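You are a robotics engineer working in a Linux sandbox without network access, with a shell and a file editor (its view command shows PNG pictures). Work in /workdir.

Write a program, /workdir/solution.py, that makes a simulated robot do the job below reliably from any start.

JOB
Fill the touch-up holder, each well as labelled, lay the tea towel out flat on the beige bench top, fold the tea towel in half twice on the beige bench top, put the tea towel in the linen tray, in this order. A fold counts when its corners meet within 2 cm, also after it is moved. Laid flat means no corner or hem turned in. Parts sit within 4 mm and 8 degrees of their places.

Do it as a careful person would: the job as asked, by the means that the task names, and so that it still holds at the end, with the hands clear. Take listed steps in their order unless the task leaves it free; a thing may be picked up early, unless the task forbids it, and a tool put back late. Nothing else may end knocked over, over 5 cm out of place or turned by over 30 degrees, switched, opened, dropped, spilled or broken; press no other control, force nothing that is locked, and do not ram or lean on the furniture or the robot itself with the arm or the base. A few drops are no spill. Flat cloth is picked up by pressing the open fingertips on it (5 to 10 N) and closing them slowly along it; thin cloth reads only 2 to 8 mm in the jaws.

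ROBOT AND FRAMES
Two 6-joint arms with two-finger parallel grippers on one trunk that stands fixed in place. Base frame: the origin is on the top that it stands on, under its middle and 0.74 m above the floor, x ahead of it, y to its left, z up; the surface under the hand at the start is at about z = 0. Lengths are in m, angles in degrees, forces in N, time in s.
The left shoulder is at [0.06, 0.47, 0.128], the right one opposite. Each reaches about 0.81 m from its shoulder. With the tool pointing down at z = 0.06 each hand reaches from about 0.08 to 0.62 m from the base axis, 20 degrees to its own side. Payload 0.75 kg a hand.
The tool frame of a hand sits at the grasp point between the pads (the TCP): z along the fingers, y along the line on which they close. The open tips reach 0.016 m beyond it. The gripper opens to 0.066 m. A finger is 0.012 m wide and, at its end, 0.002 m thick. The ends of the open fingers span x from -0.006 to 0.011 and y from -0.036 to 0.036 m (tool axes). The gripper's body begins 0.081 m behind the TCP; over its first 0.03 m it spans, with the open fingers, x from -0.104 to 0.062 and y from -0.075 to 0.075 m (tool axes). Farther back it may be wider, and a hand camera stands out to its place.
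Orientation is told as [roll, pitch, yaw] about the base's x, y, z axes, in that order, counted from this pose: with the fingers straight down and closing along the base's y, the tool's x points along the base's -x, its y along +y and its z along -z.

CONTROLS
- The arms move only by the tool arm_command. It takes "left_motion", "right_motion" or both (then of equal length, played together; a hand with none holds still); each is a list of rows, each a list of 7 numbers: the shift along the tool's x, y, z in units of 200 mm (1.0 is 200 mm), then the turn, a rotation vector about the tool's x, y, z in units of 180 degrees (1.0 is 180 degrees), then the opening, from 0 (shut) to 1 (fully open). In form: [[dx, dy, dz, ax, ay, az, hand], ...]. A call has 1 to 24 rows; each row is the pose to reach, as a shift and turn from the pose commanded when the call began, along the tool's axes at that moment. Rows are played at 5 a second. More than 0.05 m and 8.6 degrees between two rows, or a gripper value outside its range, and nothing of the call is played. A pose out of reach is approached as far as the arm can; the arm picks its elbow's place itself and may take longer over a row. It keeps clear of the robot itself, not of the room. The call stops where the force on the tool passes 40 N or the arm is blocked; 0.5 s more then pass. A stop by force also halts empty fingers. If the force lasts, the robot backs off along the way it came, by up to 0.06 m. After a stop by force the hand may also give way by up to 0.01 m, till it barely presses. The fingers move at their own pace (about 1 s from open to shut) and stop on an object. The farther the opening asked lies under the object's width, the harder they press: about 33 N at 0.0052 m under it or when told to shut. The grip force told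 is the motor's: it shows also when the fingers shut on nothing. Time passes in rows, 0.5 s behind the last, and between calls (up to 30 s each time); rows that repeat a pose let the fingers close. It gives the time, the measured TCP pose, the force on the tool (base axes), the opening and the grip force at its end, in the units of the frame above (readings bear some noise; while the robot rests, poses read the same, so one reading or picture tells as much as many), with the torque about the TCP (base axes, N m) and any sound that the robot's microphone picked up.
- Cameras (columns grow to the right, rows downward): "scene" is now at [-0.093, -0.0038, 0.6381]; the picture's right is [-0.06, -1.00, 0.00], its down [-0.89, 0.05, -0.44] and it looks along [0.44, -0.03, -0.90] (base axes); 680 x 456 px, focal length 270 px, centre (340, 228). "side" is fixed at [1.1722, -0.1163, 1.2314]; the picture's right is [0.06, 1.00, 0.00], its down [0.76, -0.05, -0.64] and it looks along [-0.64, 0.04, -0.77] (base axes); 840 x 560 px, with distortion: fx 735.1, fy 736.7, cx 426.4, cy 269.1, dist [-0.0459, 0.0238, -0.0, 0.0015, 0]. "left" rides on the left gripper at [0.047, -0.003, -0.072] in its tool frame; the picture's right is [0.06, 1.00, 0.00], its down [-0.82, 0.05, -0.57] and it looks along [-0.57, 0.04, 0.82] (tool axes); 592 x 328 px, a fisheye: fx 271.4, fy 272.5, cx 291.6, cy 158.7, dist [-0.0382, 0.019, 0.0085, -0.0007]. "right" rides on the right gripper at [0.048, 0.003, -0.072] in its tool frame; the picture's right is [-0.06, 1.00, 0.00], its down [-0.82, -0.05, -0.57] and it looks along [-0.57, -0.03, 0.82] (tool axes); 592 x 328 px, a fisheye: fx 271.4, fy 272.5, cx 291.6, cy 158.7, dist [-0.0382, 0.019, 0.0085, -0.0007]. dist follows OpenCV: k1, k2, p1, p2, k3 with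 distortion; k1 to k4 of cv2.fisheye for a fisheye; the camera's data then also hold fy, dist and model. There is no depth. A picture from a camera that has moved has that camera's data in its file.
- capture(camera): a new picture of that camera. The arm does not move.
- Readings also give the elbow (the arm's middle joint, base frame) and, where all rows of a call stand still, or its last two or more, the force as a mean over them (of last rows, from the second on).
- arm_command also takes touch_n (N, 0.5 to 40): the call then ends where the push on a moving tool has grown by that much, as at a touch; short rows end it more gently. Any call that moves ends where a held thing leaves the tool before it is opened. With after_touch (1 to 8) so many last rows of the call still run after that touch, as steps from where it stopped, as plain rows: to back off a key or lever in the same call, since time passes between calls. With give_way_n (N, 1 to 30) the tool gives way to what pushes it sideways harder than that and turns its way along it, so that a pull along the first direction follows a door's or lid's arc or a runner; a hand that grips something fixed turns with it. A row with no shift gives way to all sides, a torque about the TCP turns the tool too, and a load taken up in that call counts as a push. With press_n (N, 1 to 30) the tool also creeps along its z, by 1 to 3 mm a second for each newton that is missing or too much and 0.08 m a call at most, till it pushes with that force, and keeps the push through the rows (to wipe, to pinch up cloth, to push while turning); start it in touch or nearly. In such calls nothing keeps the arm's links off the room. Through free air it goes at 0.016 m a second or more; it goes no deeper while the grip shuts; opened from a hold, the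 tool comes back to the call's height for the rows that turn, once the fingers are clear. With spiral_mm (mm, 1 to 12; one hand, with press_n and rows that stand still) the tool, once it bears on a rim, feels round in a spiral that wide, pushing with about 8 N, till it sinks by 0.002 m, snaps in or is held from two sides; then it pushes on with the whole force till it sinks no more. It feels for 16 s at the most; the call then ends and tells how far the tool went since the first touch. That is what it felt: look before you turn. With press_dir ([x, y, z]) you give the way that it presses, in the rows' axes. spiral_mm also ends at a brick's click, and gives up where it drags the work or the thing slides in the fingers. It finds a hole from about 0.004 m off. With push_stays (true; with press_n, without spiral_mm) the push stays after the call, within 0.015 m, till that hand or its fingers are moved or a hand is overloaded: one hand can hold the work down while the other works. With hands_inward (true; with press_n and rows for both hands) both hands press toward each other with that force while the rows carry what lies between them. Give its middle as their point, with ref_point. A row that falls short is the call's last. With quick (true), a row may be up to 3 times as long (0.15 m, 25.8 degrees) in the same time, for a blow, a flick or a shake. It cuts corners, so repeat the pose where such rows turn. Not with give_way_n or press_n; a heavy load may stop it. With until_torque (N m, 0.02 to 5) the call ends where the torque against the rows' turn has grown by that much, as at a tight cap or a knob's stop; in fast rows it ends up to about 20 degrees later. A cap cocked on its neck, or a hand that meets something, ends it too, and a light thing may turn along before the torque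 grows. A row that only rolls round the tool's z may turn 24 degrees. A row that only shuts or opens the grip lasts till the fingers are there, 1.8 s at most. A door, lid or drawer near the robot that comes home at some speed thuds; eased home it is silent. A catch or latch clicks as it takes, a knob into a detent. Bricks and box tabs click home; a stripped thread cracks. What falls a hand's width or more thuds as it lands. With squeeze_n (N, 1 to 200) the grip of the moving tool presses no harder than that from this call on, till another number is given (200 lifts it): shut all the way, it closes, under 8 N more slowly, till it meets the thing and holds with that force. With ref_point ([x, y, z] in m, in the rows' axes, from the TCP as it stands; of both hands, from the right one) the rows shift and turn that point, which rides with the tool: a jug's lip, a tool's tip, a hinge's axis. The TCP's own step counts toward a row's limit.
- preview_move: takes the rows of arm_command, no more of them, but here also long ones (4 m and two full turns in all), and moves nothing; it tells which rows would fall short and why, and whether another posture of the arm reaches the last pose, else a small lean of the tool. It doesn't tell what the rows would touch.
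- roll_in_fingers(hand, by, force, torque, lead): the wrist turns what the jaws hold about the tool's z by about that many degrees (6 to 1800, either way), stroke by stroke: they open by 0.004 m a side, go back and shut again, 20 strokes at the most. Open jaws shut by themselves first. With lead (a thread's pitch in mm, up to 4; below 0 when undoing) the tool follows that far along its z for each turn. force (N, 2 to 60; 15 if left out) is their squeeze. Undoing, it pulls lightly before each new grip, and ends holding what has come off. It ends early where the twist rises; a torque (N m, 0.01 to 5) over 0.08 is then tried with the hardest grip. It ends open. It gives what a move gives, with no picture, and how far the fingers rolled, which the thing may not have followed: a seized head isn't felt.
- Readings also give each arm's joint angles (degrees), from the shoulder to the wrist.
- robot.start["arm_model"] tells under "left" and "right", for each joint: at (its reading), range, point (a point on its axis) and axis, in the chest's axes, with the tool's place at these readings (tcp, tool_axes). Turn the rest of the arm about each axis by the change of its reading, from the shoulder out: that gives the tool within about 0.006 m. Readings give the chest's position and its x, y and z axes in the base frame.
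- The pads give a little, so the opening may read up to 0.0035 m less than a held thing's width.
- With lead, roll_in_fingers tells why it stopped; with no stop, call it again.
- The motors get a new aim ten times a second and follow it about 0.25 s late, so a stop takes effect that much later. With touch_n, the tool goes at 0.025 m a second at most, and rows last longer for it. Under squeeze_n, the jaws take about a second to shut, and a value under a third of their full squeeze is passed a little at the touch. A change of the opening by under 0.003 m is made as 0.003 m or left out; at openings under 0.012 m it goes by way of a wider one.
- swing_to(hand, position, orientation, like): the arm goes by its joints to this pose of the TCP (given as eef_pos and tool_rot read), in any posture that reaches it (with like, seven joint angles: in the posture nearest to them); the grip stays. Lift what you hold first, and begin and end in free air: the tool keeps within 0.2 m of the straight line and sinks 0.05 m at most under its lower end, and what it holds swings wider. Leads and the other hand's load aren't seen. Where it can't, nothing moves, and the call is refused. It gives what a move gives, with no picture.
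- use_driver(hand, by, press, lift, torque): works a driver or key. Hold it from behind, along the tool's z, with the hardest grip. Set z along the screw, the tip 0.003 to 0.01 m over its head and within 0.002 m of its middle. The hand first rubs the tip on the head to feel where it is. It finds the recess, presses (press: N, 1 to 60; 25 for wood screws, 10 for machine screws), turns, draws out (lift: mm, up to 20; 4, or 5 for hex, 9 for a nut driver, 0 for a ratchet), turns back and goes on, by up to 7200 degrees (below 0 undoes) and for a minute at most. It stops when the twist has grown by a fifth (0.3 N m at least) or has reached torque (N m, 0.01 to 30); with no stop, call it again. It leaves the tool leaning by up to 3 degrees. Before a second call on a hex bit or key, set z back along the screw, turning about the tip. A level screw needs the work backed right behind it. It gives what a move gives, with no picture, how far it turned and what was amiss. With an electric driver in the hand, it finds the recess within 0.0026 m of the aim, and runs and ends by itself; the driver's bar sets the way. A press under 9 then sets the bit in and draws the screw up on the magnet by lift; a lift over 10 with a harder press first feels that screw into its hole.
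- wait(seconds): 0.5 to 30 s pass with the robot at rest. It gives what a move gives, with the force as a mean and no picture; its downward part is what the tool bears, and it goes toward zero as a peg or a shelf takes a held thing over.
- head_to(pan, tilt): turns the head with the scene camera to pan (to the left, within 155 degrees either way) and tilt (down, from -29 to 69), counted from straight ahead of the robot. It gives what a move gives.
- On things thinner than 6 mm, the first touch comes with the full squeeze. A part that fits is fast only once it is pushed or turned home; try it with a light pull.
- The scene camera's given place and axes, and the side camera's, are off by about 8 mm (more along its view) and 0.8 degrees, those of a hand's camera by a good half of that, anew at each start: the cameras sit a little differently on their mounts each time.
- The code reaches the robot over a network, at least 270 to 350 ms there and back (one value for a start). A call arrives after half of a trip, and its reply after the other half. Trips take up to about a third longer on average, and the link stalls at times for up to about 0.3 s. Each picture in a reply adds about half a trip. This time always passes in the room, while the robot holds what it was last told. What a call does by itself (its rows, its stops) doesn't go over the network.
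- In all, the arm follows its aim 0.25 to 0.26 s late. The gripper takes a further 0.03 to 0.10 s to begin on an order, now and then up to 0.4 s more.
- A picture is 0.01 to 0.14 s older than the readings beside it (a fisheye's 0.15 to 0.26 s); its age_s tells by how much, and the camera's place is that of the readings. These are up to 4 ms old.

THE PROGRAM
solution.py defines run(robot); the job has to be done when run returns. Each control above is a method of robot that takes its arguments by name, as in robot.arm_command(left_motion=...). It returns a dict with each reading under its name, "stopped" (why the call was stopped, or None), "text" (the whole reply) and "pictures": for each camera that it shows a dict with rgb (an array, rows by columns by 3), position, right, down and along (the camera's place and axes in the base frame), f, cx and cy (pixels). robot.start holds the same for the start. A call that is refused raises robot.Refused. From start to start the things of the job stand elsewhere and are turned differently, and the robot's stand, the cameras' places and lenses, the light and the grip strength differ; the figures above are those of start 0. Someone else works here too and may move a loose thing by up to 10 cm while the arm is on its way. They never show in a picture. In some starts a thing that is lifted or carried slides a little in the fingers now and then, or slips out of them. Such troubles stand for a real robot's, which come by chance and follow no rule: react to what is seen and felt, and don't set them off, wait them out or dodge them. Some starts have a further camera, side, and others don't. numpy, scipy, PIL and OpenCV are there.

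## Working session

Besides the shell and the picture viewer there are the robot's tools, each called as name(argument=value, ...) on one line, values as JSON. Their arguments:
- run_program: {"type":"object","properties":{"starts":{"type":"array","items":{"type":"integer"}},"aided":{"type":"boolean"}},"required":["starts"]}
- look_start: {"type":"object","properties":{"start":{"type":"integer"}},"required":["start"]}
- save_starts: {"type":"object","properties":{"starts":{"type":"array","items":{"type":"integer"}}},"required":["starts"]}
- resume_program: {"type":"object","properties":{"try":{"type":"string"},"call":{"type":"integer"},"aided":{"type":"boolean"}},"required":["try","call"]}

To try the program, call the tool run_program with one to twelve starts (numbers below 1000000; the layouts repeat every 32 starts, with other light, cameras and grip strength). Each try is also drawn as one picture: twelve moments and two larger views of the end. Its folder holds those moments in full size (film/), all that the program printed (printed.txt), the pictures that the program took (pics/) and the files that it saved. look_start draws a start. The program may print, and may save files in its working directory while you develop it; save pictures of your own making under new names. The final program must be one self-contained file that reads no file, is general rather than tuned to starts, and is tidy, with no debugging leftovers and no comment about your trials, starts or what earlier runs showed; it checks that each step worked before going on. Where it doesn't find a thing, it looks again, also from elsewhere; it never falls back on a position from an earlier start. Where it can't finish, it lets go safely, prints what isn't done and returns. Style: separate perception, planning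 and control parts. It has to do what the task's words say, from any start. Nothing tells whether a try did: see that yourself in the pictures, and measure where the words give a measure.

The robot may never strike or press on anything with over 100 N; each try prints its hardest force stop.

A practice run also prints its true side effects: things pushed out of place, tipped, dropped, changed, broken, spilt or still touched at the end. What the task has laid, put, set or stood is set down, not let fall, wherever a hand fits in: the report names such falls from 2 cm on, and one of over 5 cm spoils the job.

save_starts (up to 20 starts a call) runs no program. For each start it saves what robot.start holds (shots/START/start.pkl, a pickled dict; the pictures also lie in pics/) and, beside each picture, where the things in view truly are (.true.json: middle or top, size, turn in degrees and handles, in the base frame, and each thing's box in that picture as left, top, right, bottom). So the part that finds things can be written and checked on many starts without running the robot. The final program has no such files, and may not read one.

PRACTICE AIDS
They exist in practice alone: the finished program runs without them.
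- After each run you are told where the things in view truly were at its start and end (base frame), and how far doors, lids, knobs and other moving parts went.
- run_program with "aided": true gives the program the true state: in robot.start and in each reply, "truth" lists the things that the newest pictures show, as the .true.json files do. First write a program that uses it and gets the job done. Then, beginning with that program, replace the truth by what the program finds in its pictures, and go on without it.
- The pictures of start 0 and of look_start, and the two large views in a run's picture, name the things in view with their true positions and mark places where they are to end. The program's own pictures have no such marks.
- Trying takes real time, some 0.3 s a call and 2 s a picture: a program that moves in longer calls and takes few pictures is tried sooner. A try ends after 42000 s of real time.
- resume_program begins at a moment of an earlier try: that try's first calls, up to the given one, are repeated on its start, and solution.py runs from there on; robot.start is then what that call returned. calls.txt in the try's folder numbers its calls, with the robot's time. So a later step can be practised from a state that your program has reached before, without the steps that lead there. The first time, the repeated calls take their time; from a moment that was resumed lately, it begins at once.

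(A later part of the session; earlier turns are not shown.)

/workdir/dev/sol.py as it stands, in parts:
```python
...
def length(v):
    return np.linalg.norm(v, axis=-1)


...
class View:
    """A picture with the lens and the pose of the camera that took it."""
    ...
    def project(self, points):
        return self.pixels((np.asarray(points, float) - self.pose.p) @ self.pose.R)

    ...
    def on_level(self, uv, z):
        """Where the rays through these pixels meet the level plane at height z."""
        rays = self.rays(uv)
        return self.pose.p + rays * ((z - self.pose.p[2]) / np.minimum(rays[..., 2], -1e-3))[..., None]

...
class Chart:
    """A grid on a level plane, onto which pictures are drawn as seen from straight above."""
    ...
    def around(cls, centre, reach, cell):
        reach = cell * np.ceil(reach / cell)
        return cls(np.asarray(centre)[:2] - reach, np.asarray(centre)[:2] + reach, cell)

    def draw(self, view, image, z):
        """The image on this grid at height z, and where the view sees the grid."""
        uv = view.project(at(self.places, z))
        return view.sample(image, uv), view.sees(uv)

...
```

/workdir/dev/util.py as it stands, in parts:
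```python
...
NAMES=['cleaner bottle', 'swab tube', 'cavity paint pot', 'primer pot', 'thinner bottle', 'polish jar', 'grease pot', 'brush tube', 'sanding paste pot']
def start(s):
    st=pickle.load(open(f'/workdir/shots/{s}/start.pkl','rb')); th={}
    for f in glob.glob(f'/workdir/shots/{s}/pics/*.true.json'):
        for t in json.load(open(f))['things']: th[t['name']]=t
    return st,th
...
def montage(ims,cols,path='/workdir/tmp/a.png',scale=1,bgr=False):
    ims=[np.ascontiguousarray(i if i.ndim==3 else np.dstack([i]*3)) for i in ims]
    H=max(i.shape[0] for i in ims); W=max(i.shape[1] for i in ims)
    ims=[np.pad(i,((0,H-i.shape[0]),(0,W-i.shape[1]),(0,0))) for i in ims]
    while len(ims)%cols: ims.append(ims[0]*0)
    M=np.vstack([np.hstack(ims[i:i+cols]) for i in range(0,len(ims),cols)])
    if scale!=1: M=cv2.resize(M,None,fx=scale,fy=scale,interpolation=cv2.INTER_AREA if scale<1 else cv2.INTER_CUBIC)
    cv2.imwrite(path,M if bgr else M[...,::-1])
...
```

```bash
cd /workdir && cat src/00_head.py src/10_geometry.py src/40_control.py
```

```text
"""Fill the touch-up holder, lay the tea towel flat, fold it twice and put it in the linen tray.

The file has five parts: geometry, perception, planning, control and the job itself.
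Lengths are in metres and angles in radians unless a name or a call says degrees.
"""
import copy
import functools
import itertools
from collections import namedtuple

import cv2
import numpy as np
from scipy import ndimage
from scipy.optimize import least_squares
from scipy.spatial.transform import Rotation
import os, pickle, sys, time  # dev
np.set_printoptions(suppress=True, precision=4, linewidth=200)  # dev
DEV = dict(n=0, t=0.0, f=None, calls=0, robot=None)  # dev
def log(*a):  # dev
    if DEV['f'] is None: DEV['f'] = open('log.txt', 'a') if DEV['robot'] else sys.stdout  # dev
    print('[%d %.0f]' % (DEV['calls'], DEV['t']), *a, file=DEV['f'], flush=True)  # dev
def dump(name, obj):  # dev
    if DEV['robot']: pickle.dump(obj, open('d%04d_%s.pkl' % (DEV['calls'], name), 'wb'))  # dev
def show(name, rgb):  # dev
    if DEV['robot']: cv2.imwrite('v%04d_%s.jpg' % (DEV['calls'], name), np.ascontiguousarray(rgb[..., ::-1]))  # dev
def show_edges(name, view):  # dev
    im = np.where(view.blocked[..., None] > 0, view.rgb // 2 + np.uint8([40, 0, 0]), view.rgb).astype(np.uint8)  # dev
    im = cv2.resize(im, None, fx=2, fy=2, interpolation=cv2.INTER_CUBIC)  # dev
    for (u, v), ok in zip(*DEV['edges']): cv2.circle(im, (int((u * 2 + .5) * 8), int((v * 2 + .5) * 8)), 8, (0, 255, 0) if ok else (255, 0, 0), -1, shift=3)  # dev
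    show(name, im); return im  # dev
def view_state(v): return {k: (tuple(x) if isinstance(x, Pose) else x) for k, x in vars(v).items() if k != 'colour'}  # dev


# ======================================================================================
# Geometry: poses, the arms' kinematics and the cameras
# ======================================================================================

UP = np.array([0.0, 0.0, 1.0])
FINGERS_DOWN = np.diag([-1.0, 1.0, -1.0])
FULL_GAP = 0.066
TIP_LENGTH = 0.016
FINGERTIP = np.array([0.004, 0.0, TIP_LENGTH])

Pose = namedtuple("Pose", "p R")


def unit(v):
    v = np.asarray(v, float)
    return v / np.maximum(np.linalg.norm(v, axis=-1, keepdims=True), 1e-12)


def length(v):
    return np.linalg.norm(v, axis=-1)


def at(xy, z):
    """Points at height z over the given places."""
    xy = np.asarray(xy, float)[..., :2]
    return np.concatenate([xy, np.broadcast_to(z, xy.shape[:-1])[..., None]], axis=-1)


def heading(v):
    return np.arctan2(v[1], v[0])


def direction(angle):
    return np.stack([np.cos(angle), np.sin(angle)], axis=-1)


def left_of(v):
    return np.stack([-v[..., 1], v[..., 0]], axis=-1)


def wrap(angle, period=2 * np.pi):
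    return (angle + period / 2) % period - period / 2


def turn(vector):
    return Rotation.from_rotvec(vector).as_matrix()


def turn_between(a, b):
    """The rotation vector, in base axes, that takes orientation a to orientation b."""
    return Rotation.from_matrix(b @ a.T).as_rotvec()


def about_y(a):
    c, s = np.cos(a), np.sin(a)
    return np.array([[c, 0, s], [0, 1, 0], [-s, 0, c]])


def about_z(a):
    c, s = np.cos(a), np.sin(a)
    return np.array([[c, -s, 0], [s, c, 0], [0, 0, 1]])


def pointing_down(yaw, lean=0.0, lean_heading=None):
    """A tool orientation: fingers down, then leant so that they point toward lean_heading."""
    toward = yaw if lean_heading is None else lean_heading
    axis = np.array([np.sin(toward), -np.cos(toward), 0.0])
    return turn(axis * lean) @ about_z(yaw) @ FINGERS_DOWN


def blend(a, b, t):
    return Pose(a.p + t * (b.p - a.p), turn(t * turn_between(a.R, b.R)) @ a.R)


def compose(a, b):
    return Pose(a.p + a.R @ b.p, a.R @ b.R)


def relative(a, b):
    """Pose b as seen from pose a."""
    return Pose(a.R.T @ (b.p - a.p), a.R.T @ b.R)


def nudged(pose, shift_and_turn):
    return Pose(pose.p + shift_and_turn[:3], turn(shift_and_turn[3:]) @ pose.R)


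def pivoted(pose, pivot, shift_and_turn):
    """A pose turned about a pivot, and shifted."""
    R = turn(shift_and_turn[3:])
    return Pose(pivot + shift_and_turn[:3] + R @ (pose.p - pivot), R @ pose.R)


def flat_pose(xy, yaw=0.0, z=0.0):
    return Pose(at(xy, z), about_z(yaw))


def placed(pose, points):
    return pose.p + np.asarray(points) @ pose.R.T


class Kinematics:
    """One arm's joints, and the fixed errors between its readings and its true pose."""

    UPPER_ARM = np.array([0.06, 0.0, 0.30])
    FOREARM = 0.30
    HAND = 0.20
    LIMITS = np.radians([[-175, 175], [-104, 70], [2, 178], [-175, 175], [-105, 126], [-175, 175]])

    def __init__(self, side):
        self.mirror = 1.0 if side == "right" else -1.0
        self.shoulder = np.array([0.06, -0.47 * self.mirror, 0.128])
        self.joint_errors = np.zeros(6)

    def from_readings(self, degrees):
        m = self.mirror
        return np.radians(np.delete(degrees, 2)) * [m, 1, 1, m, 1, m]

    def links(self, q):
        """The elbow, the wrist and the tool pose."""
        waist = about_z(q[0])
        elbow = self.shoulder + waist @ about_y(q[1]) @ self.UPPER_ARM
        forearm = waist @ about_y(q[1] + q[2])
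        wrist = elbow + self.FOREARM * forearm[:, 2]
        R = forearm @ about_z(q[3]) @ about_y(q[4]) @ about_z(q[5])
        return elbow, wrist, Pose(wrist + self.HAND * R[:, 2], R)

    def forward(self, q):
        return self.links(q)[2]

    def inverse(self, pose):
        """The elbow-up joints for a pose; a pose beyond reach gives the stretched arm."""
        d = pose.p - self.HAND * pose.R[:, 2] - self.shoulder
        upper, fore, span = length(self.UPPER_ARM), self.FOREARM, length(d)
        crank = np.arctan2(self.UPPER_ARM[0], self.UPPER_ARM[2])
        inner = np.arccos(np.clip((upper ** 2 + span ** 2 - fore ** 2) / (2 * upper * span), -1, 1))
        bend = np.arccos(np.clip((span ** 2 - upper ** 2 - fore ** 2) / (2 * upper * fore), -1, 1))
        q = np.zeros(6)
        q[:3] = heading(d), np.arctan2(length(d[:2]), d[2]) - inner - crank, bend + crank
        w = (about_z(q[0]) @ about_y(q[1] + q[2])).T @ pose.R
        q[3:] = np.arctan2(w[1, 2], w[0, 2]), np.arccos(np.clip(w[2, 2], -1, 1)), np.arctan2(w[2, 1], -w[2, 0])
        return q

    def margin(self, pose):
        """How far the pose keeps the joints from their limits and from stretched postures."""
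        q = self.inverse(pose)
        low, high = self.LIMITS.T
        stretched = q[2] - np.radians(26)
        straight_wrist = q[4] - np.radians(15)
        rolled = np.radians(100) - abs(q[3])
        return min((q - low).min(), (high - q).min(), stretched, straight_wrist, rolled)

    def shifted(self, pose, q, errors):
        a, b = self.forward(q), self.forward(q + errors)
        return Pose(pose.p + b.p - a.p, b.R @ a.R.T @ pose.R)

    def true_pose(self, read, q):
        return self.shifted(read, q, self.joint_errors)

    def read_pose(self, true):
        """The reading that the arm shows when the tool truly is at this pose."""
        return self.shifted(true, self.inverse(true), -self.joint_errors)

    def azimuth(self, point):
        return heading(np.asarray(point)[:2] - self.shoulder[:2])


class View:
    """A picture with the lens and the pose of the camera that took it."""

    def __init__(self, picture):
        self.rgb = np.asarray(picture["rgb"])
        u, _, v = np.linalg.svd(np.array([picture["right"], picture["down"], picture["along"]], float).T)
        self.given = self.pose = Pose(np.array(picture["position"], float), u @ v)
        self.focal = np.array([picture["f"], picture.get("fy", picture["f"])], float)
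        self.centre = np.array([picture["cx"], picture["cy"]], float)
        self.fisheye = np.array(picture["dist"], float) if picture.get("model") == "fisheye" else None
        self.blocked = np.zeros(self.rgb.shape[:2], np.uint8)
        if self.fisheye is not None:
            rows, cols = np.indices(self.blocked.shape)
            self.blocked[np.hypot(cols - self.centre[0], rows - self.centre[1]) > 0.48 * self.rgb.shape[1]] = 1

    def _bend(self, angle):
        return 1 + np.polyval(np.append(self.fisheye[::-1], 0.0), angle ** 2)

    def pixels(self, local):
        if self.fisheye is None:
            return local[..., :2] / np.maximum(local[..., 2:], 1e-3) * self.focal + self.centre
        radius = np.maximum(length(local[..., :2]), 1e-9)
        angle = np.minimum(np.arctan2(radius, local[..., 2]), 1.5)
        return local[..., :2] * (angle * self._bend(angle) / radius)[..., None] * self.focal + self.centre

    def project(self, points):
        return self.pixels((np.asarray(points, float) - self.pose.p) @ self.pose.R)

    def local_rays(self, uv):
        m = (np.asarray(uv, float) - self.centre) / self.focal
        if self.fisheye is None:
            return unit(at(m, 1.0))
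        angle = bent = np.maximum(length(m), 1e-9)
        for _ in range(8):
            angle = bent / self._bend(angle)
        return at(m * (np.sin(angle) / bent)[..., None], np.cos(angle))

    def rays(self, uv):
        return self.local_rays(uv) @ self.pose.R.T

    def on_level(self, uv, z):
        """Where the rays through these pixels meet the level plane at height z."""
        rays = self.rays(uv)
        return self.pose.p + rays * ((z - self.pose.p[2]) / np.minimum(rays[..., 2], -1e-3))[..., None]

    def sample(self, image, uv, outside=0.0):
        """Values of an image of this view's size at pixel positions of any shape."""
        uv = np.asarray(uv, np.float32)
        flat = uv.reshape(-1, 2)
        grid = np.resize(flat, (len(flat) // 1024 + 1, 1024, 2))
        values = cv2.remap(image, grid, None, cv2.INTER_LINEAR, borderValue=(outside,) * 4)
        return values.reshape((-1,) + image.shape[2:])[:len(flat)].reshape(uv.shape[:-1] + image.shape[2:])

    def sees(self, uv):
        return self.sample(self.blocked.astype(np.float32), uv, outside=1.0) < 0.01

    def outline_of(self, points):
        """A mask of the convex body that these points span."""
        mask = np.zeros_like(self.blocked)
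        points = np.asarray(points, float).reshape(-1, 3)
        points = points[(points - self.pose.p) @ self.pose.R[:, 2] > 0.005]
        if len(points) > 2:
            hull = cv2.convexHull(np.round(np.clip(self.project(points), -2000, 2000) * 8).astype(np.int32))
            cv2.fillConvexPoly(mask, hull, 1, shift=3)
        return mask


# ======================================================================================
# Control: moving the arms and taking pictures
# ======================================================================================

ROW_TIME = 0.2
MAX_ROWS = 24
MAX_STEP = 0.045
MAX_TURN = np.radians(8.0)


class Trouble(Exception):
    """A step could not be done."""


class Arm:
    """One arm's latest readings and the pose that it was last told to take."""

    def __init__(self, side, reply):
        self.side = side
        self.kinematics = Kinematics(side)
        self.note(reply)
        self.command, self.command_known = self.read, False
        self.told_gap = min(self.gap, FULL_GAP)
        self.mount = None

    def note(self, reply):
        def reading(name):
            return np.array(reply[self.side + "_" + name], float)

        R = Rotation.from_euler("xyz", reading("tool_rot"), degrees=True).as_matrix() @ FINGERS_DOWN
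        self.read = Pose(reading("eef_pos"), R)
        self.angles = reading("joint angles")
        self.joints = self.kinematics.from_readings(self.angles)
        self.gap = float(reading("finger_gap"))
        self.force = reading("contact_force")

    @property
    def pose(self):
        """Where the tool truly is."""
        return self.kinematics.true_pose(self.read, self.joints)

    @property
    def aim(self):
        """Where the tool would truly be if it followed its command exactly."""
        return self.kinematics.true_pose(self.command, self.kinematics.inverse(self.command))

    def parts(self):
        return arm_parts(self.kinematics, self.joints + self.kinematics.joint_errors, self.gap)

    def rows(self, poses, gaps):
        steps = [relative(self.command, pose) for pose in poses]
        return [[*(step.p / 0.2).tolist(), *(Rotation.from_matrix(step.R).as_rotvec() / np.pi).tolist(),
                 float(np.clip(gap / FULL_GAP, 0, 1))] for step, gap in zip(steps, gaps)]


def timed(routes, speed):
    """Poses, one a row, along routes of equally many corners that are to be travelled together."""
    def rows_needed(a, b):
        return max(length(b.p - a.p) / min(speed * ROW_TIME, MAX_STEP), length(turn_between(a.R, b.R)) / MAX_TURN)

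    needs = np.max([[rows_needed(a, b) for a, b in zip(route, route[1:])] for route in routes], axis=0)
    reached = np.append(0.0, np.cumsum(needs + 1e-6))
    count = int(np.ceil(reached[-1]))
    places = np.interp(np.arange(1, count + 1) / count * reached[-1], reached, np.arange(len(reached)))
    legs = np.minimum(places.astype(int), len(needs) - 1)
    return [[blend(route[leg], route[leg + 1], place - leg) for leg, place in zip(legs, places)] for route in routes]


class Rig:
    """The robot's controls, in true poses."""

    def __init__(self, robot):
        self.robot = robot
        self.left, self.right = self.arms = [Arm(side, robot.start) for side in ("left", "right")]
        self.head_camera = None
        self.bench_colours = {}
        DEV['robot'] = robot; DEV['rig'] = self  # dev

    def call(self, control, **arguments):
        DEV['calls'] += 1  # dev
        reply = getattr(self.robot, control)(**arguments)
        if "left_eef_pos" in reply:
            for arm in self.arms:
                arm.note(reply)
        DEV['t'] = reply.get('t', DEV['t']); DEV['reply'] = reply  # dev
        if reply.get('truth'): DEV.setdefault('truth', {}).update({t['name']: t for t in reply['truth']})  # dev
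        if reply['stopped']: log('   stopped:', reply['stopped'])  # dev
        return reply

    def play(self, tracks, gaps, **options):
        """Plays each arm's poses (as read) with its openings; returns why it stopped early, if it did."""
        count = len(next(iter(tracks.values())))
        size = int(np.ceil(count / np.ceil(count / MAX_ROWS)))
        for first in range(0, count, size):
            part = slice(first, first + size)
            motions = {arm.side + "_motion": arm.rows(poses[part], gaps[arm][part]) for arm, poses in tracks.items()}
            reply = self.call("arm_command", **motions, **options)
            stopped = reply["stopped"] or next((key for key in reply if "out of reach" in key), None)
            if stopped and not reply["stopped"]: log('   SHORT', stopped, reply[stopped])  # dev
            for arm, poses in tracks.items():
                arm.command, arm.told_gap = poses[part][-1], gaps[arm][part][-1]
                if stopped or "press_n" in options:
                    arm.command, arm.command_known = arm.read, False
            if stopped:
                return stopped
        return None

    def travel(self, routes, speed=0.22, gap=None, rest=0, **options):
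        """Takes each arm through its true poses; rest rows at the end stand still."""
        tracks = timed([[arm.command] + [arm.kinematics.read_pose(pose) for pose in route]
                        for arm, route in routes.items()], speed)
        tracks = {arm: track + track[-1:] * rest for arm, track in zip(routes, tracks)}
        gaps = {arm: [arm.told_gap if gap is None else gap] * len(track) for arm, track in tracks.items()}
        return self.play(tracks, gaps, **options)

    def move(self, arm, *route, **options):
        return self.travel({arm: route}, **options)

    def shift(self, arm, offset, **options):
        """Moves the command by an offset in base axes."""
        aim = arm.aim
        return self.move(arm, Pose(aim.p + offset, aim.R), **options)

    def home_in(self, arm, goal, **options):
        """Moves so that the tool itself comes to the goal, if it trails its command as it does now."""
        aim, pose = arm.aim, arm.pose
        return self.move(arm, Pose(goal.p + aim.p - pose.p, aim.R @ pose.R.T @ goal.R), **options)

    def grip(self, arms, gap, rows=1, **options):
        """Takes the fingers to a gap, evenly over some rows."""
        gaps = {arm: np.linspace(min(arm.gap, FULL_GAP), gap, rows + 1)[1:] for arm in arms}
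        return self.play({arm: [arm.command] * rows for arm in arms}, gaps, **options)

    def swing(self, arm, pose):
        """Goes to a nearby pose by the joints, which also makes the command known again."""
        read = arm.kinematics.read_pose(pose)
        orientation = Rotation.from_matrix(read.R @ FINGERS_DOWN).as_euler("xyz", degrees=True)
        stopped = self.call("swing_to", hand=arm.side, position=read.p.tolist(), orientation=orientation.tolist(),
                            like=arm.angles.tolist())["stopped"]
        arm.command, arm.command_known = (arm.read, False) if stopped else (read, True)
        return stopped

    def regain_command(self, arm):
        if not arm.command_known:
            self.swing(arm, arm.aim)

    def capture(self, camera):
        return View(self.call("capture", camera=camera)["pictures"][camera])

    def _balanced(self, view, camera):
        bench = bench_colour_in(view)
        if bench is not None:
            self.bench_colours[camera] = bench
        balance(view, self.bench_colours.get(camera, BENCH_COLOUR))
        DEV['view'] = view  # dev
        return view

    def look(self, arm):
        """A picture from an arm's hand camera, with the robot's own parts marked as in the way."""
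        view = self.capture(arm.side)
        view.pose = compose(arm.pose, arm.mount or relative(arm.read, view.given))
        block(view, [placed(arm.pose, part) for part in finger_parts(arm.gap)], margin=4)
        block(view, self.other(arm).parts())
        return self._balanced(view, arm.side)

    def overview(self):
        """A picture from the head camera, with the arms marked as in the way."""
        view = self.capture("scene")
        view.pose = self.head_camera or view.given
        block(view, self.left.parts() + self.right.parts())
        return self._balanced(view, "scene")

    def other(self, arm):
        return self.right if arm is self.left else self.left
```

```bash
cd /workdir && cat src/20_see_base.py src/50_setup.py; cat dev/util.py dev/mv.py exp/resume.py; python3 dev/mv.py 2 0.7 'runs/019_start0/v0012*' 'runs/019_start0/v0019*' 'runs/019_start0/v0037*' 'runs/019_start0/v0023*'
```

```text
# ======================================================================================
# Perception: colours, edges and the robot's own body
# ======================================================================================

BENCH_COLOUR = np.array([170.0, 150.0, 112.0], np.float32)
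POST_RADIUS = 0.035
FOOT_RADIUS = 0.11


def ring(radius, z, count=16):
    return at(radius * direction(np.arange(count) * 2 * np.pi / count), z)


def box(x, y, z):
    return np.array(list(itertools.product(x, y, z)), float)


def finger_parts(gap):
    """Convex parts of the two fingers, as points in the tool frame."""
    sections = [(0.016, -0.003, 0.010, 0.003), (-0.025, -0.016, 0.017, 0.021),
                (-0.045, -0.021, 0.024, 0.040), (-0.081, -0.026, 0.028, 0.044)]
    parts = []
    for side in (-1, 1):
        cuts = [box((x0, x1), (side * gap / 2, side * (gap / 2 + thick)), (z,)) for z, x0, x1, thick in sections]
        parts += [np.vstack(pair) for pair in zip(cuts, cuts[1:])]
    return parts


def hand_parts():
    """Convex parts of the hand behind the fingers: its body, its camera and the wrist."""
    return [box((-0.104, 0.062), (-0.03, 0.03), (-0.081, -0.135)),
            box((-0.035, 0.035), (-0.078, 0.078), (-0.081, -0.135)),
            box((0.030, 0.070), (-0.022, 0.022), (-0.062, -0.10)),
            box((-0.04, 0.04), (-0.04, 0.04), (-0.135, -0.23))]


def arm_parts(kinematics, joints, gap):
    """Convex parts of an arm from its shoulder outward, in the base frame."""
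    elbow, wrist, tool = kinematics.links(joints)
    ball = np.vstack([ring(1.0, 0.0, 8), ring(0.7, 0.7, 8), ring(0.7, -0.7, 8), [UP, -UP]])
    links = [np.vstack([kinematics.shoulder + 0.05 * ball, elbow + 0.055 * ball]),
             np.vstack([elbow + 0.05 * ball, wrist + 0.045 * ball])]
    return links + [placed(tool, part) for part in hand_parts() + finger_parts(gap)]


def foot_parts(kinematics):
    foot = at(kinematics.shoulder, 0.0)
    return [foot + ring(FOOT_RADIUS, 0.01), foot + np.vstack([ring(0.075, 0.0), ring(0.07, 0.16)])]


def block(view, parts, margin=2):
    """Marks these convex bodies, grown by a margin in pixels, as hiding what lies behind."""
    mask = np.zeros_like(view.blocked)
    for part in parts:
        mask |= view.outline_of(part)
    view.blocked |= cv2.dilate(mask, np.ones((2 * margin + 1,) * 2, np.uint8))


def bench_colour_in(view):
    """The bench top's colour in this picture, or None where too little of it shows."""
    rows, cols = np.mgrid[:view.rgb.shape[0]:4, :view.rgb.shape[1]:4]
    spot = view.on_level(np.stack([cols, rows], -1), 0.0)
    colour = view.rgb[rows, cols].astype(np.float32)
    r, g, b = np.moveaxis(colour, -1, 0)
    on_bench = (spot[..., 0] > -0.03) & (spot[..., 0] < 0.55) & (np.abs(spot[..., 1] + 0.05) < 0.55)
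    beige = (g > 0.8 * r) & (g < 1.02 * r) & (b > 0.5 * r) & (b < 0.9 * g) & (r > 70)
    good = on_bench & beige & (view.blocked[rows, cols] == 0)
    if good.sum() < 150:
        return None
    lit = colour[good][r[good] >= np.percentile(r[good], 30)]
    return np.median(lit, axis=0)


def balance(view, bench):
    """Gives the view its colours as they would be if the bench had its standard colour."""
    view.colour = cv2.GaussianBlur(view.rgb.astype(np.float32), (0, 0), 0.6) * (BENCH_COLOUR / bench)


def chromaticity(colour):
    colour = np.asarray(colour, np.float32) + 4.0
    return colour / colour.sum(axis=-1, keepdims=True)


def likeness(colours, colour, hue_tolerance, darkest=0.55, brightest=1.35):
    """From 0 to 1, how well pixels fit a colour under more or less light."""
    hue = length(chromaticity(colours) - chromaticity(colour)) / hue_tolerance
    light = np.log((colours.sum(axis=-1) + 1) / np.sum(colour))
    off = (light - np.clip(light, np.log(darkest), np.log(brightest))) / 0.12
    return np.exp(-0.5 * (hue ** 2 + off ** 2) ** 2).astype(np.float32)


class Chart:
    """A grid on a level plane, onto which pictures are drawn as seen from straight above."""

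    def __init__(self, low, high, cell):
        self.low, self.cell = np.asarray(low, float)[:2], cell
        self.shape = tuple(np.round((np.asarray(high)[:2] - self.low) / cell).astype(int) + 1)
        self.places = self.low + cell * np.stack(np.indices(self.shape), axis=-1)

    @classmethod
    def around(cls, centre, reach, cell):
        reach = cell * np.ceil(reach / cell)
        return cls(np.asarray(centre)[:2] - reach, np.asarray(centre)[:2] + reach, cell)

    def draw(self, view, image, z):
        """The image on this grid at height z, and where the view sees the grid."""
        uv = view.project(at(self.places, z))
        return view.sample(image, uv), view.sees(uv)

    def read(self, grid, xy, order=1):
        index = np.moveaxis((np.asarray(xy)[..., :2] - self.low) / self.cell, -1, 0)
        flat = ndimage.map_coordinates(grid.astype(np.float32), index.reshape(2, -1), order=order)
        return flat.reshape(index.shape[1:])


def blue_tint(colours):
    """How blue pixels are, and how far that blue tends from cyan (0) to violet (1)."""
    r, g, b = np.moveaxis(chromaticity(colours), -1, 0)
    return b - r, (b - g) / np.maximum(b - r, 0.02)


def largest_patch(mask):
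    labels, count = ndimage.label(mask)
    if count == 0:
        return np.zeros(mask.shape, bool)
    return labels == np.bincount(labels[labels > 0]).argmax()


def find_bench(view):
    """The bench top's far edge (x) and its left edge (y), from the head camera."""
    def edge(low, high, axis):
        chart = Chart(low, high, 0.004)
        steps = []
        for slant in np.radians(np.arange(-3, 3.1, 0.5)):
            middle = chart.places.mean(axis=(0, 1))
            uv = view.project(at(middle + (chart.places - middle) @ about_z(slant)[:2, :2], 0.0))
            colours, seen = np.moveaxis(view.sample(view.colour, uv), axis, 0), np.moveaxis(view.sees(uv), axis, 0)
            beige = likeness(colours[:-4], BENCH_COLOUR, 0.03, 0.55, 1.6) * seen[:-4] * seen[4:]
            step = np.minimum(length(colours[4:] - colours[:-4]), 18.0)
            steps.append((step * beige).mean(axis=1))
        steps = ndimage.uniform_filter1d(np.max(steps, axis=0), 3)
        peaks = (steps == ndimage.maximum_filter1d(steps, 9)) & (steps > 0.75 * steps.max())
        return low[axis] + chart.cell * (peaks.argmax() + 2)

    far = edge((0.40, -0.55), (0.80, 0.55), 0)
    return np.array([far, edge((far - 0.35, 0.48), (far - 0.02, 0.85), 1)])


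def find_edges(view, image, uv, normals, reach):
    """Along each normal, the place within reach (pixels) where the image rises most, and that rise."""
    steps = np.linspace(-1, 1, 33) * (np.broadcast_to(reach, len(uv))[:, None] + 1.5)
    lines = uv[:, None] + steps[..., None] * normals[:, None]
    across = left_of(normals)[:, None]

    def strip(shift):
        return sum(view.sample(image, lines + shift * normals[:, None] + k * across) for k in (-1, 0, 1)) / 3

    rise = strip(1.0) - strip(-1.0)
    if rise.ndim == 3:
        rise = length(rise)
    best = rise[:, 1:-1].argmax(axis=1) + 1
    rows = np.arange(len(uv))
    before, peak, after = rise[rows, best - 1], rise[rows, best], rise[rows, best + 1]
    fraction = np.clip(0.5 * (before - after) / np.minimum(before - 2 * peak + after, -1e-6), -1, 1)
    found = lines[rows, best] + (fraction * (steps[:, 1] - steps[:, 0]))[:, None] * normals
    usable = view.sees(found - 2 * normals) & view.sees(found + 2 * normals) & (peak >= np.maximum(before, after))
    return found, np.where(usable, peak, 0.0)


def fit_edges(view, image, model, spread, reaches, least_rise):
    """Fits a model's edges to a picture.

    model(x) gives pixel positions and the unit normals along which the image rises; spread is how far
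    each parameter is expected to be from zero. Returns x and, for each edge point, whether it fits.
    """
    spread = np.asarray(spread, float)
    x = np.zeros(len(spread))
    for reach in reaches:
        uv, normals = model(x)
        found, rise = find_edges(view, image, uv, normals, reach)
        weight = np.clip(rise / least_rise - 1, 0, 1)
        slopes = np.stack([((model(x + 0.01 * step)[0] - uv) * normals).sum(1) / 0.01
                           for step in np.diag(spread)], axis=1)
        miss = ((found - uv) * normals).sum(1)
        move, scale = np.zeros(len(x)), max(0.5, 0.3 * reach)
        for _ in range(8):
            w = 0.3 * weight / (scale ** 2 + (miss - slopes @ move) ** 2)
            move = np.linalg.solve(slopes.T @ (slopes * w[:, None]) + np.eye(len(x)),
                                   slopes.T @ (w * miss) - x / spread)
        x = x + move * spread
    return x, (weight > 0) & (np.abs(miss - slopes @ move) < 1.2)


def fingertip_edges(gap):
    """Points on the fingertips' outlines in the tool frame, and for each a point just further on."""
    points, onward = [], []
    for side in (-1, 1):
        def corner(x, thick, z):
            return np.array([x, side * (gap / 2 + thick), z])
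        for a, b, count in ((corner(0.009, 0, 0.016), corner(-0.001, 0, 0.016), 6),
                            (corner(0.015, 0.0147, -0.015), corner(0.009, 0.0009, 0.016), 14),
                            (corner(-0.001, 0, 0.016), corner(-0.0147, 0.0034, -0.025), 14)):
            line = a + np.linspace(0.15, 0.85, count)[:, None] * (b - a)
            points.append(line)
            onward.append(line - side * 0.001 * unit(b - a))
    return np.vstack(points), np.vstack(onward)


def find_camera_mount(view, given_mount, gap):
    """A hand camera's true pose in the tool frame, from where the open fingertips show; None if they do not."""
    points, onward = fingertip_edges(gap)
    shade = np.log(cv2.GaussianBlur(view.rgb.astype(np.float32).mean(axis=2), (0, 0), 0.8) + 10)

    def edges(error):
        mount = nudged(given_mount, error)
        uv, ahead = (view.pixels((p - mount.p) @ mount.R) for p in (points, onward))
        return uv, -left_of(unit(ahead - uv))

    shifts = box(*[np.arange(-0.014, 0.0141, 0.001)] * 3)
    uv = view.pixels((points - given_mount.p - shifts[:, None]) @ given_mount.R)
    normals = edges(np.zeros(6))[1]
    rise = view.sample(shade, uv + 3 * normals) - view.sample(shade, uv - 3 * normals)
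    rough = np.append(shifts[np.clip(rise, -0.5, 0.5).mean(axis=1).argmax()], np.zeros(3))
    light = np.exp(shade)
    fine, fits = fit_edges(view, light, lambda x: edges(rough + x), [0.004] * 3 + [0.003] * 3, (4, 3, 2), 6.0)
    return nudged(given_mount, rough + fine) if fits.mean() > 0.6 else None


# ======================================================================================
# The job: getting the cameras and the arms to agree
# ======================================================================================

HEAD_TILT_DEGREES = 62.0


def park(rig, *arms):
    """Raises the hands and takes them to the sides, out of the head camera's way."""
    def route(arm):
        start = raised(arm.aim, max(arm.aim.p[2], SAFE_HEIGHT + 0.01))
        return [start] + arc(arm.kinematics, start, parking_pose(arm.kinematics))

    rig.travel({arm: route(arm) for arm in arms})
    for arm in arms:
        rig.regain_command(arm)


def measure_mount(rig, arm):
    view = rig.capture(arm.side)
    arm.mount = find_camera_mount(view, relative(arm.read, view.given), arm.gap)
    return arm.mount is not None


def calibrate(rig, holder):
    """Learns the errors of both arms from pictures of the holder; returns the holder's pose."""
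    sightings = []
    for arm in rig.arms:
        poses = calibration_poses(arm.kinematics, at(holder.p, HOLDER_TOP), 7)
        for y in (0.2, 0.3, 0.1):
            rig.move(arm, Pose(np.array([0.28, -y * arm.kinematics.mirror, SAFE_HEIGHT]), pointing_down(0.0)),
                     gap=FULL_GAP)
            if measure_mount(rig, arm):
                break
        else:
            raise Trouble(f"the {arm.side} camera does not show the fingertips")
        mount = arm.mount
        for pose in poses:
            rig.move(arm, pose, rest=1)
            view = rig.look(arm)
            yaws = heading(holder.R[:, 0]) + np.radians(np.arange(-9, 10, 3))
            rough, score = search_holder(view, holder.p, 0.08, yaws, 0.003)
            log('sighting', arm.side, arm.pose.p, (rough.p - holder.p) * 1000, score)  # dev
            camera = camera_against_holder(view, rough, [0.01] * 3 + [0.05] * 3, (7, 5, 3, 2, 1.5))
            show_edges('cal', view)  # dev
            if camera is not None:
                sightings.append(Sighting(arm.kinematics, arm.read, arm.joints, mount, camera))
                holder, solved = solve_calibration(sightings, holder)
                for each in rig.arms:
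                    if each.kinematics in solved:
                        each.kinematics.joint_errors, each.mount = solved[each.kinematics]
        log(arm.side, 'joint errors', np.degrees(arm.kinematics.joint_errors), 'mount', arm.mount.p, 'holder', holder.p, np.degrees(heading(holder.R[:, 0])))  # dev
        park(rig, arm)
    return holder


def line_up_head(rig, view, seen, holder):
    """Corrects the head camera's pose so that it sees the holder where the hands found it."""
    camera = camera_against_holder(view, seen, [0.004, 0.004, 0.012] + [0.012] * 3, (2, 1.5, 1))
    if camera is not None:
        view.pose = rig.head_camera = compose(holder, camera)


def find_holder(rig):
    """A picture of the head camera that shows the holder, and the holder's pose in it."""
    for pan in (0.0, 12.0, -8.0):
        rig.call("head_to", pan=pan, tilt=HEAD_TILT_DEGREES)
        view = rig.overview()
        holder = holder_in_overview(view)
        if holder is not None:
            return view, holder
    raise Trouble("the holder was not found")


def set_up(rig):
    """Calibrates on the holder, anew if that is moved meanwhile; returns its pose and the bench's edges."""
    for arm in rig.arms:
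        rig.regain_command(arm)
    park(rig, *rig.arms)
    _, before = find_holder(rig)
    for _ in range(3):
        holder = calibrate(rig, before)
        view, after = find_holder(rig)
        if length(after.p - before.p) < 0.004 and length(turn_between(after.R, before.R)) < 0.03:
            line_up_head(rig, view, after, holder)
            return holder, find_bench(view)
        before = after
    raise Trouble("the holder does not stay in its place")
import sys; sys.path.insert(0,'/workdir/dev')
from sol import *
import json,glob
NAMES=['cleaner bottle', 'swab tube', 'cavity paint pot', 'primer pot', 'thinner bottle', 'polish jar', 'grease pot', 'brush tube', 'sanding paste pot']
def start(s):
    st=pickle.load(open(f'/workdir/shots/{s}/start.pkl','rb')); th={}
    for f in glob.glob(f'/workdir/shots/{s}/pics/*.true.json'):
        for t in json.load(open(f))['things']: th[t['name']]=t
    return st,th
def rpy(v): return Rotation.from_euler('xyz',v,degrees=True).as_matrix()@FINGERS_DOWN
def montage(ims,cols,path='/workdir/tmp/a.png',scale=1,bgr=False):
    ims=[np.ascontiguousarray(i if i.ndim==3 else np.dstack([i]*3)) for i in ims]
    H=max(i.shape[0] for i in ims); W=max(i.shape[1] for i in ims)
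    ims=[np.pad(i,((0,H-i.shape[0]),(0,W-i.shape[1]),(0,0))) for i in ims]
    while len(ims)%cols: ims.append(ims[0]*0)
    M=np.vstack([np.hstack(ims[i:i+cols]) for i in range(0,len(ims),cols)])
    if scale!=1: M=cv2.resize(M,None,fx=scale,fy=scale,interpolation=cv2.INTER_AREA if scale<1 else cv2.INTER_CUBIC)
    cv2.imwrite(path,M if bgr else M[...,::-1])
def mkview(d):
    v=View.__new__(View)
    for k,x in d.items(): setattr(v,k,Pose(*x) if isinstance(x,tuple) else x)
    b=bench_colour_in(v); balance(v,BENCH_COLOUR if b is None else b); return v
KN={k.name:k for k in KINDS}
import sys,glob,cv2,numpy as np
sys.path.insert(0,'/workdir/dev')
from util import montage
# usage: mv.py cols scale glob...
cols=int(sys.argv[1]); sc=float(sys.argv[2]); fs=[f for g in sys.argv[3:] for f in sorted(glob.glob(g))]
ims=[]
for f in fs:
    im=cv2.imread(f); im=cv2.resize(im,None,fx=sc,fy=sc,interpolation=cv2.INTER_AREA if sc<1 else cv2.INTER_CUBIC)
    cv2.putText(im,f.split('/')[-1][:-4],(3,14),0,0.5,(0,255,255),1); ims.append(im)
montage(ims,cols,bgr=True); print(len(ims))
def save_cal(rig,holder,bench):
    key=tuple(np.round(DEV['truth']['cleaner bottle']['centre'][:2],2)) if 'truth' in DEV else None
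    pickle.dump(dict(arms=[(a.kinematics.joint_errors,tuple(a.mount)) for a in rig.arms],head=tuple(rig.head_camera),holder=tuple(holder),bench=bench),open('cal.pkl','wb'))
def load_cal(rig,path):
    d=pickle.load(open(path,'rb'))
    for a,(j,m) in zip(rig.arms,d['arms']): a.kinematics.joint_errors=j; a.mount=Pose(*m)
    rig.head_camera=Pose(*d['head']); return Pose(*d['holder']),d['bench']
4
```

View /workdir/tmp/a.png

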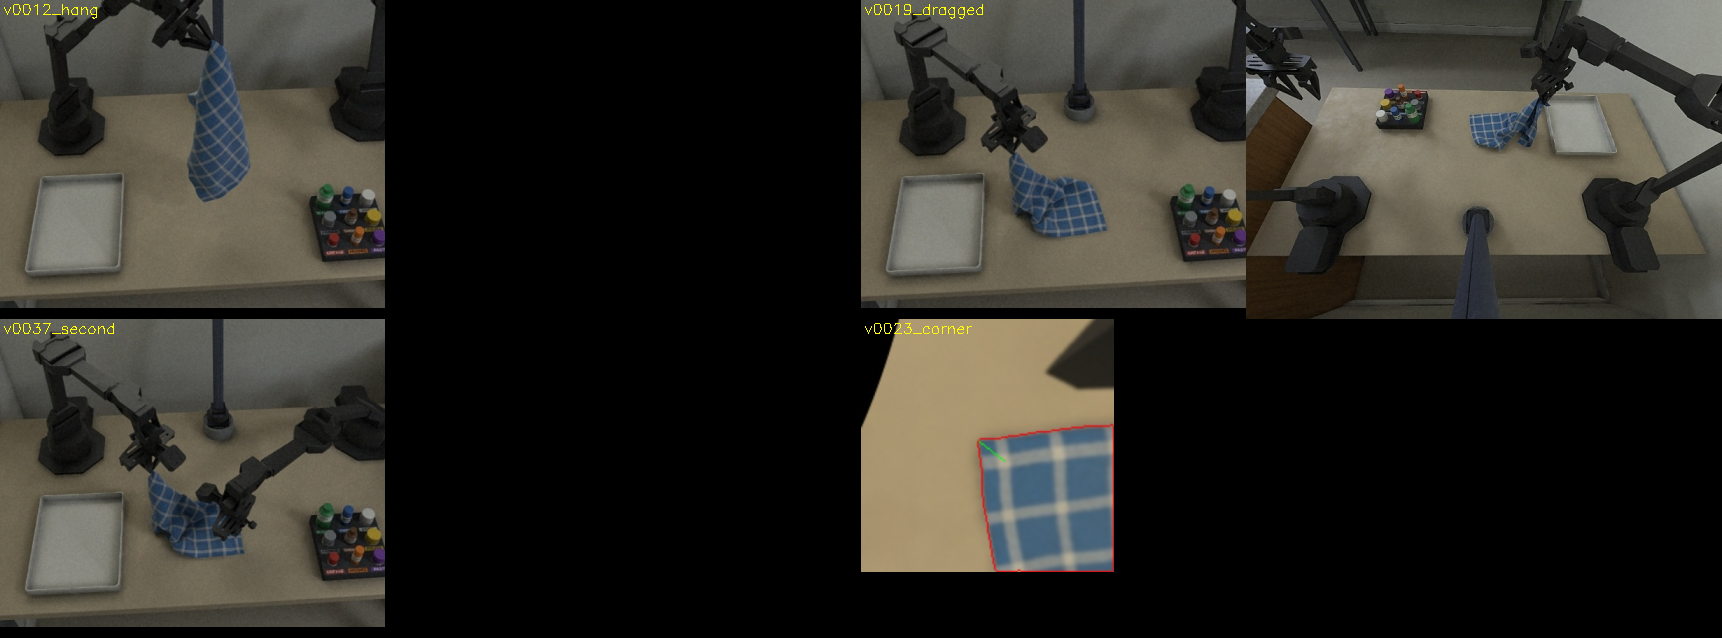

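```bash
cd /workdir && ls runs/019_start0/pics | head -40; cat runs/019_start0/calls.txt | tail -50 | cut -c1-150; python3 - <<'E'
import json,glob
for f in glob.glob('shots/0/pics/*scene.true.json'):
    for t in json.load(open(f))['things']:
        if 'towel' in t['name'] or 'tray' in t['name']: print(t)
E
```

```text
278_scene.json
278_scene.png
279_scene.json
279_scene.png
280_scene.json
280_scene.png
283_right.json
283_right.png
290_side.json
290_side.png
294_side.json
294_side.png
295_scene.json
295_scene.png
297_side.json
297_side.png
298_scene.json
298_scene.png
299_scene.json
299_scene.png
302_left.json
302_left.png
317_side.json
317_side.png
323_side.json
323_side.png
327_side.json
327_side.png
328_scene.json
328_scene.png
237 426.1 s arm_command
238 427.3 s swing_to
239 427.7 s capture
240 428.3 s capture
241 428.8 s capture
242 432.1 s arm_command
243 433.2 s swing_to
244 433.5 s capture
245 435.4 s arm_command
246 437.8 s arm_command
247 444.4 s arm_command
248 445.8 s arm_command
249 446.9 s swing_to
250 450.9 s arm_command
251 451.3 s capture
252 452.5 s arm_command
253 454.8 s wait
254 455.1 s capture
255 455.7 s capture
256 461.0 s arm_command
257 461.4 s capture
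258 461.9 s capture
259 462.4 s capture
260 466.8 s arm_command
261 467.9 s swing_to
262 468.2 s capture
263 470.7 s arm_command
264 472.5 s arm_command
265 477.4 s arm_command
266 478.7 s arm_command
267 479.9 s arm_command
268 481.6 s arm_command
269 486.8 s arm_command
270 488.2 s arm_command
271 489.4 s arm_command
272 491.1 s arm_command
273 495.9 s arm_command
274 497.2 s arm_command
275 498.4 s swing_to
276 498.7 s capture
277 501.7 s arm_command
278 503.4 s arm_command
279 505.8 s arm_command
280 507.0 s swing_to
281 509.8 s arm_command
282 510.2 s capture
283 511.5 s arm_command
284 513.8 s wait
285 514.2 s capture
286 514.8 s capture
{'name': 'tea towel', 'centre': [0.434, -0.061, 0.021], 'corners': [[0.314, -0.132, 0.01], [0.432, -0.151, 0.018], [0.562, -0.065, 0.009], [0.45, 0.058, 0.014]], 'top_z': 0.068, 'own_corners': [[0.446, -0.108, 0.002], [0.314, -0.132, 0.01], [0.495, 0.01, 0.03], [0.559, -0.116, 0.001]], 'lies_open': 0.22, 'box': [302, 126, 374, 192]}
{'name': 'tray', 'top': [0.41, -0.415, 0.004], 'size': [0.234, 0.294], 'yaw': 90.0}
{'name': 'linen tray', 'centre': [0.41, -0.415, 0.015], 'size': [0.24, 0.3, 0.03], 'yaw': 90.0, 'tilt': 0, 'foot_top_z': [0.0, 0.03], 'box': [413, 120, 519, 207]}
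```

```bash
cd /workdir && python3 - <<'E'
import cv2,numpy as np
p='runs/019_start0/pics/'
a=cv2.imread(p+'290_side.png')[80:370,340:520]; b=cv2.imread(p+'295_scene.png'); c=cv2.imread(p+'283_right.png'); d=cv2.imread(p+'302_left.png')
a=cv2.resize(a,None,fx=2.26,fy=2.26,interpolation=cv2.INTER_CUBIC)[:656]
a=np.pad(a,((0,656-a.shape[0]),(0,0),(0,0)))
b=cv2.resize(b[20:348,230:430],None,fx=2,fy=2,interpolation=cv2.INTER_CUBIC)
cv2.imwrite('tmp/a.png',np.hstack([a,b,np.vstack([c,d])]))
E
```

```text
(no output)
```

View /workdir/tmp/a.png

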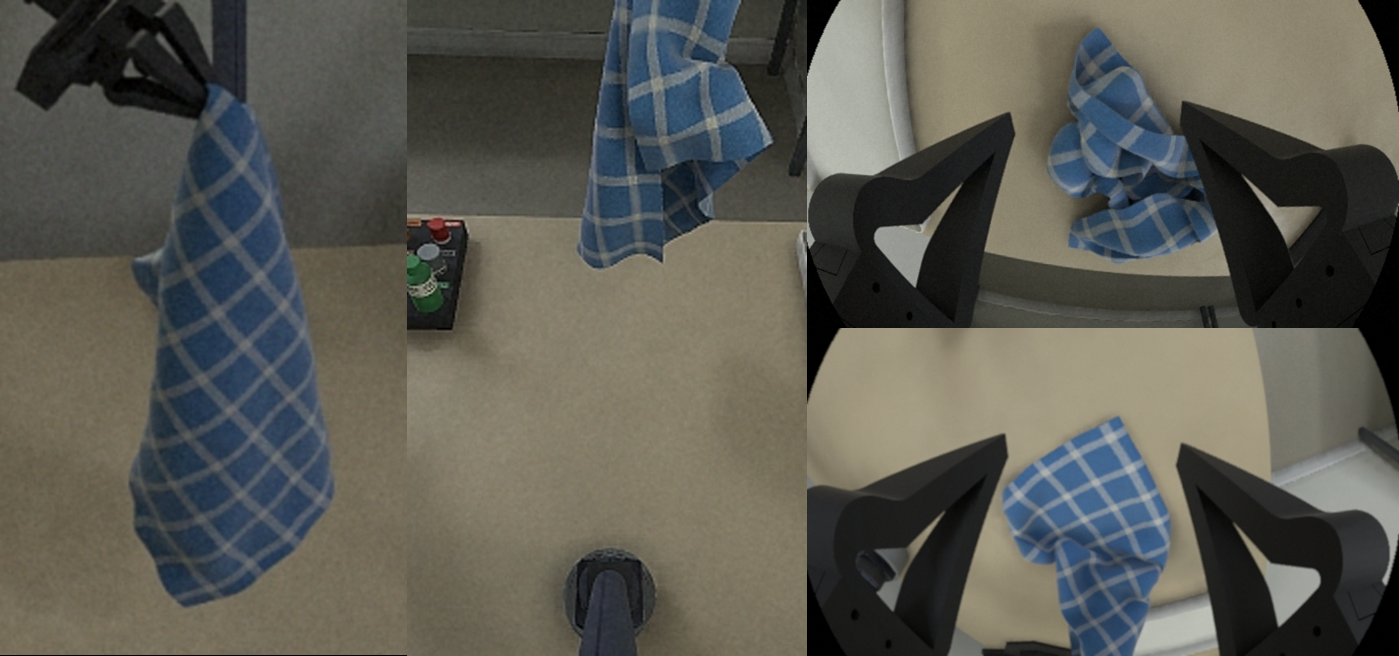

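```bash
cd /workdir && cat src/30_plan.py | sed -n 1,110p; cd dev; python3 - <<'E'
from util import *
ims=[]
for s in range(32):
    st,th=start(s)
    C=np.array([th[n]['centre'][:2] for n in NAMES if n in th and length(np.array(th[n]['centre'][:2])-np.array(th['cleaner bottle']['centre'][:2]))>0.001])
    t=th['tea towel']
    if s<8: print(s,'tray',th['linen tray']['centre'][:2],'cont x',C[:,0].min(),C[:,0].max(),'y',C[:,1].min(),C[:,1].max(),'towel',t['centre'],t['lies_open'],t['top_z'])
    v=View(st['pictures']['scene']); ch=Chart.around(t['centre'],0.18,0.002); col,_=ch.draw(v,v.rgb,0.01); col=np.ascontiguousarray(col)
    for c in t['own_corners']:
        uv=v.project(c); p=v.on_level(uv,0.01); q=((p[:2]-ch.low)/ch.cell)[::-1]; cv2.circle(col,(int(q[0]),int(q[1])),4,(255,0,0) ,1)
    col=np.ascontiguousarray(col[::-1,::-1]); cv2.putText(col,str(s),(2,12),0,0.45,(255,255,0),1); ims.append(col)
montage(ims,8)
E
```

```text
# ======================================================================================
# Planning: where to look from, and how to take and set the containers
# ======================================================================================

SAFE_HEIGHT = 0.17
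CAMERA_PLACE = np.array([0.0475, 0.0, -0.072])
CLEAR_SIGHT = unit([-0.35, 0.0, 0.94])


def parking_pose(kinematics):
    return Pose(np.array([0.31, kinematics.shoulder[1] * 1.03, 0.25]), pointing_down(0.0))


def looking_at(point, R, distance):
    """The tool pose from which the hand camera sees a point ahead of the fingertips."""
    return Pose(point - R @ (CAMERA_PLACE + distance * CLEAR_SIGHT), R)


def calibration_poses(kinematics, point, count):
    """Tool poses in varied postures from which a point is seen from above, as near as the arm can get."""
    def good(pose):
        sight = unit(placed(pose, CAMERA_PLACE) - point)
        return pose.p[2] > SAFE_HEIGHT and sight[2] > 0.56 and kinematics.margin(pose) > 0.05

    toward = kinematics.azimuth(point)
    poses = []
    for yaw, lean, aside in np.radians([(0, 0, 0), (60, 0, 0), (25, 25, 70), (0, -22, 0), (-25, 25, -70), (-60, 0, 0),
                                        (0, 33, 0), (-50, 38, 0), (-85, 48, 0), (-20, 35, -20), (20, 35, 15),
                                        (50, 38, 0), (85, 48, 0), (0, 28, 0)]):
        R = pointing_down(toward + yaw, lean, toward + aside)
        poses += itertools.islice(filter(good, (looking_at(point, R, far) for far in np.arange(0.24, 0.55, 0.01))), 1)
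    return poses[:count]


def arc(kinematics, start, goal, pieces=6, roll_delay=1.0):
    """Poses from start to goal along which the joints and the height change evenly; the roll may lag or lead."""
    first, last = kinematics.inverse(start), kinematics.inverse(goal)
    powers = np.array([1, 1, 1, 1, 1, roll_delay])
    return [raised(kinematics.forward(first + t ** powers * (last - first)), start.p[2] + t * (goal.p[2] - start.p[2]))
            for t in np.linspace(0, 1, pieces + 1)[1:-1]] + [goal]


def raised(pose, z):
    return Pose(at(pose.p, z), pose.R)


def skin(corners, spacing=0.008):
    """Points on the faces of a box-like solid with these eight corners."""
    grid = corners.reshape(2, 2, 2, 3)
    shares = [np.linspace(0, 1, int(length(np.diff(grid, axis=axis)).max() / spacing) + 2) for axis in range(3)]
    mesh = box(*shares)
    mesh = mesh[((mesh == 0) | (mesh == 1)).any(axis=1)]
    u, v, w = (np.stack([1 - share, share], axis=1) for share in mesh.T)
    return np.einsum("ni,nj,nk,ijkd->nd", u, v, w, grid)


@functools.lru_cache(maxsize=64)
def hand_skin(gap):
    return np.vstack([skin(part, 0.007) for part in finger_parts(gap)] + [skin(part, 0.014) for part in hand_parts()])


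class Obstacles:
    """Upright columns and the holder, which a hand has to keep clear of."""

    def __init__(self, arms, holder, containers):
        self.holder = holder
        columns = [(0.0, 0.0, POST_RADIUS + 0.008, 1.0), (0.0, 0.0, 0.06, 0.04)]
        for kinematics in arms:
            columns += [(*kinematics.shoulder[:2], *size) for size in ((FOOT_RADIUS, 0.075), (0.08, 0.11), (0.06, 0.18))]
        for kind, pose in containers.items():
            if stands(pose):
                columns += [(*pose.p[:2], radius, pose.p[2] + z + 0.002) for radius, z in profile(kind)[3::2]]
            else:
                along = placed(pose, np.linspace(0.1, 0.9, 5)[:, None] * kind.height * UP)
                columns += [(x, y, kind.radius + 0.003, z + kind.radius) for x, y, z in along]
        self.columns = np.array(columns)

    def clearance(self, points):
        """The least distance of the points from any obstacle; below zero where they are inside one."""
        def distance(aside, above):
            return np.hypot(np.maximum(aside, 0), np.maximum(above, 0)) + np.minimum(np.maximum(aside, above), 0)

        columns = self.columns[length(self.columns[:, :2] - points[:, :2].mean(axis=0)) < 0.32]
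        gaps = distance(length(points[:, None, :2] - columns[:, :2]) - columns[:, 2], points[:, 2:] - columns[:, 3])
        local = (points - self.holder.p) @ self.holder.R
        from_holder = distance((np.abs(local[:, :2]) - HOLDER_HALF).max(axis=1), local[:, 2] - HOLDER_TOP + 0.008)
        return min(gaps.min(initial=1.0), from_holder.min())


Grasp = namedtuple("Grasp", "pose gap clearance cost")
PAD_MIDDLE = np.array([0.003, 0.0, 0.0])
ENOUGH_CLEARANCE = 0.012
YAWS = np.radians(np.arange(-160, 161, 10))


def grip_height(kind):
    """As low as the well allows for a short container, and on the body for a bottle."""
    return max(0.047, kind.height - (0.042 if kind.bottle else 0.020))


def best_hand_pose(kinematics, obstacles, options, gap):
    """Of poses with their costs, the reachable one that leaves the hand the most room for its cost."""
    points = hand_skin(gap)
    best = None
    for pose, cost in sorted(options, key=lambda option: option[1]):
        if best and cost >= best.cost:
            break
        if min(kinematics.margin(pose), kinematics.margin(raised(pose, SAFE_HEIGHT + 0.015))) > 0.03:
0 tray [0.41, -0.415] cont x 0.024 0.389 y 0.154 0.461 towel [0.434, -0.061, 0.021] 0.22 0.068
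1 tray [0.41, -0.465] cont x 0.1 0.376 y 0.152 0.436 towel [0.381, -0.07, 0.023] 0.22 0.076Traceback (most recent call last):
  File "<stdin>", line 7, in <module>
KeyError: 'linen tray'
```

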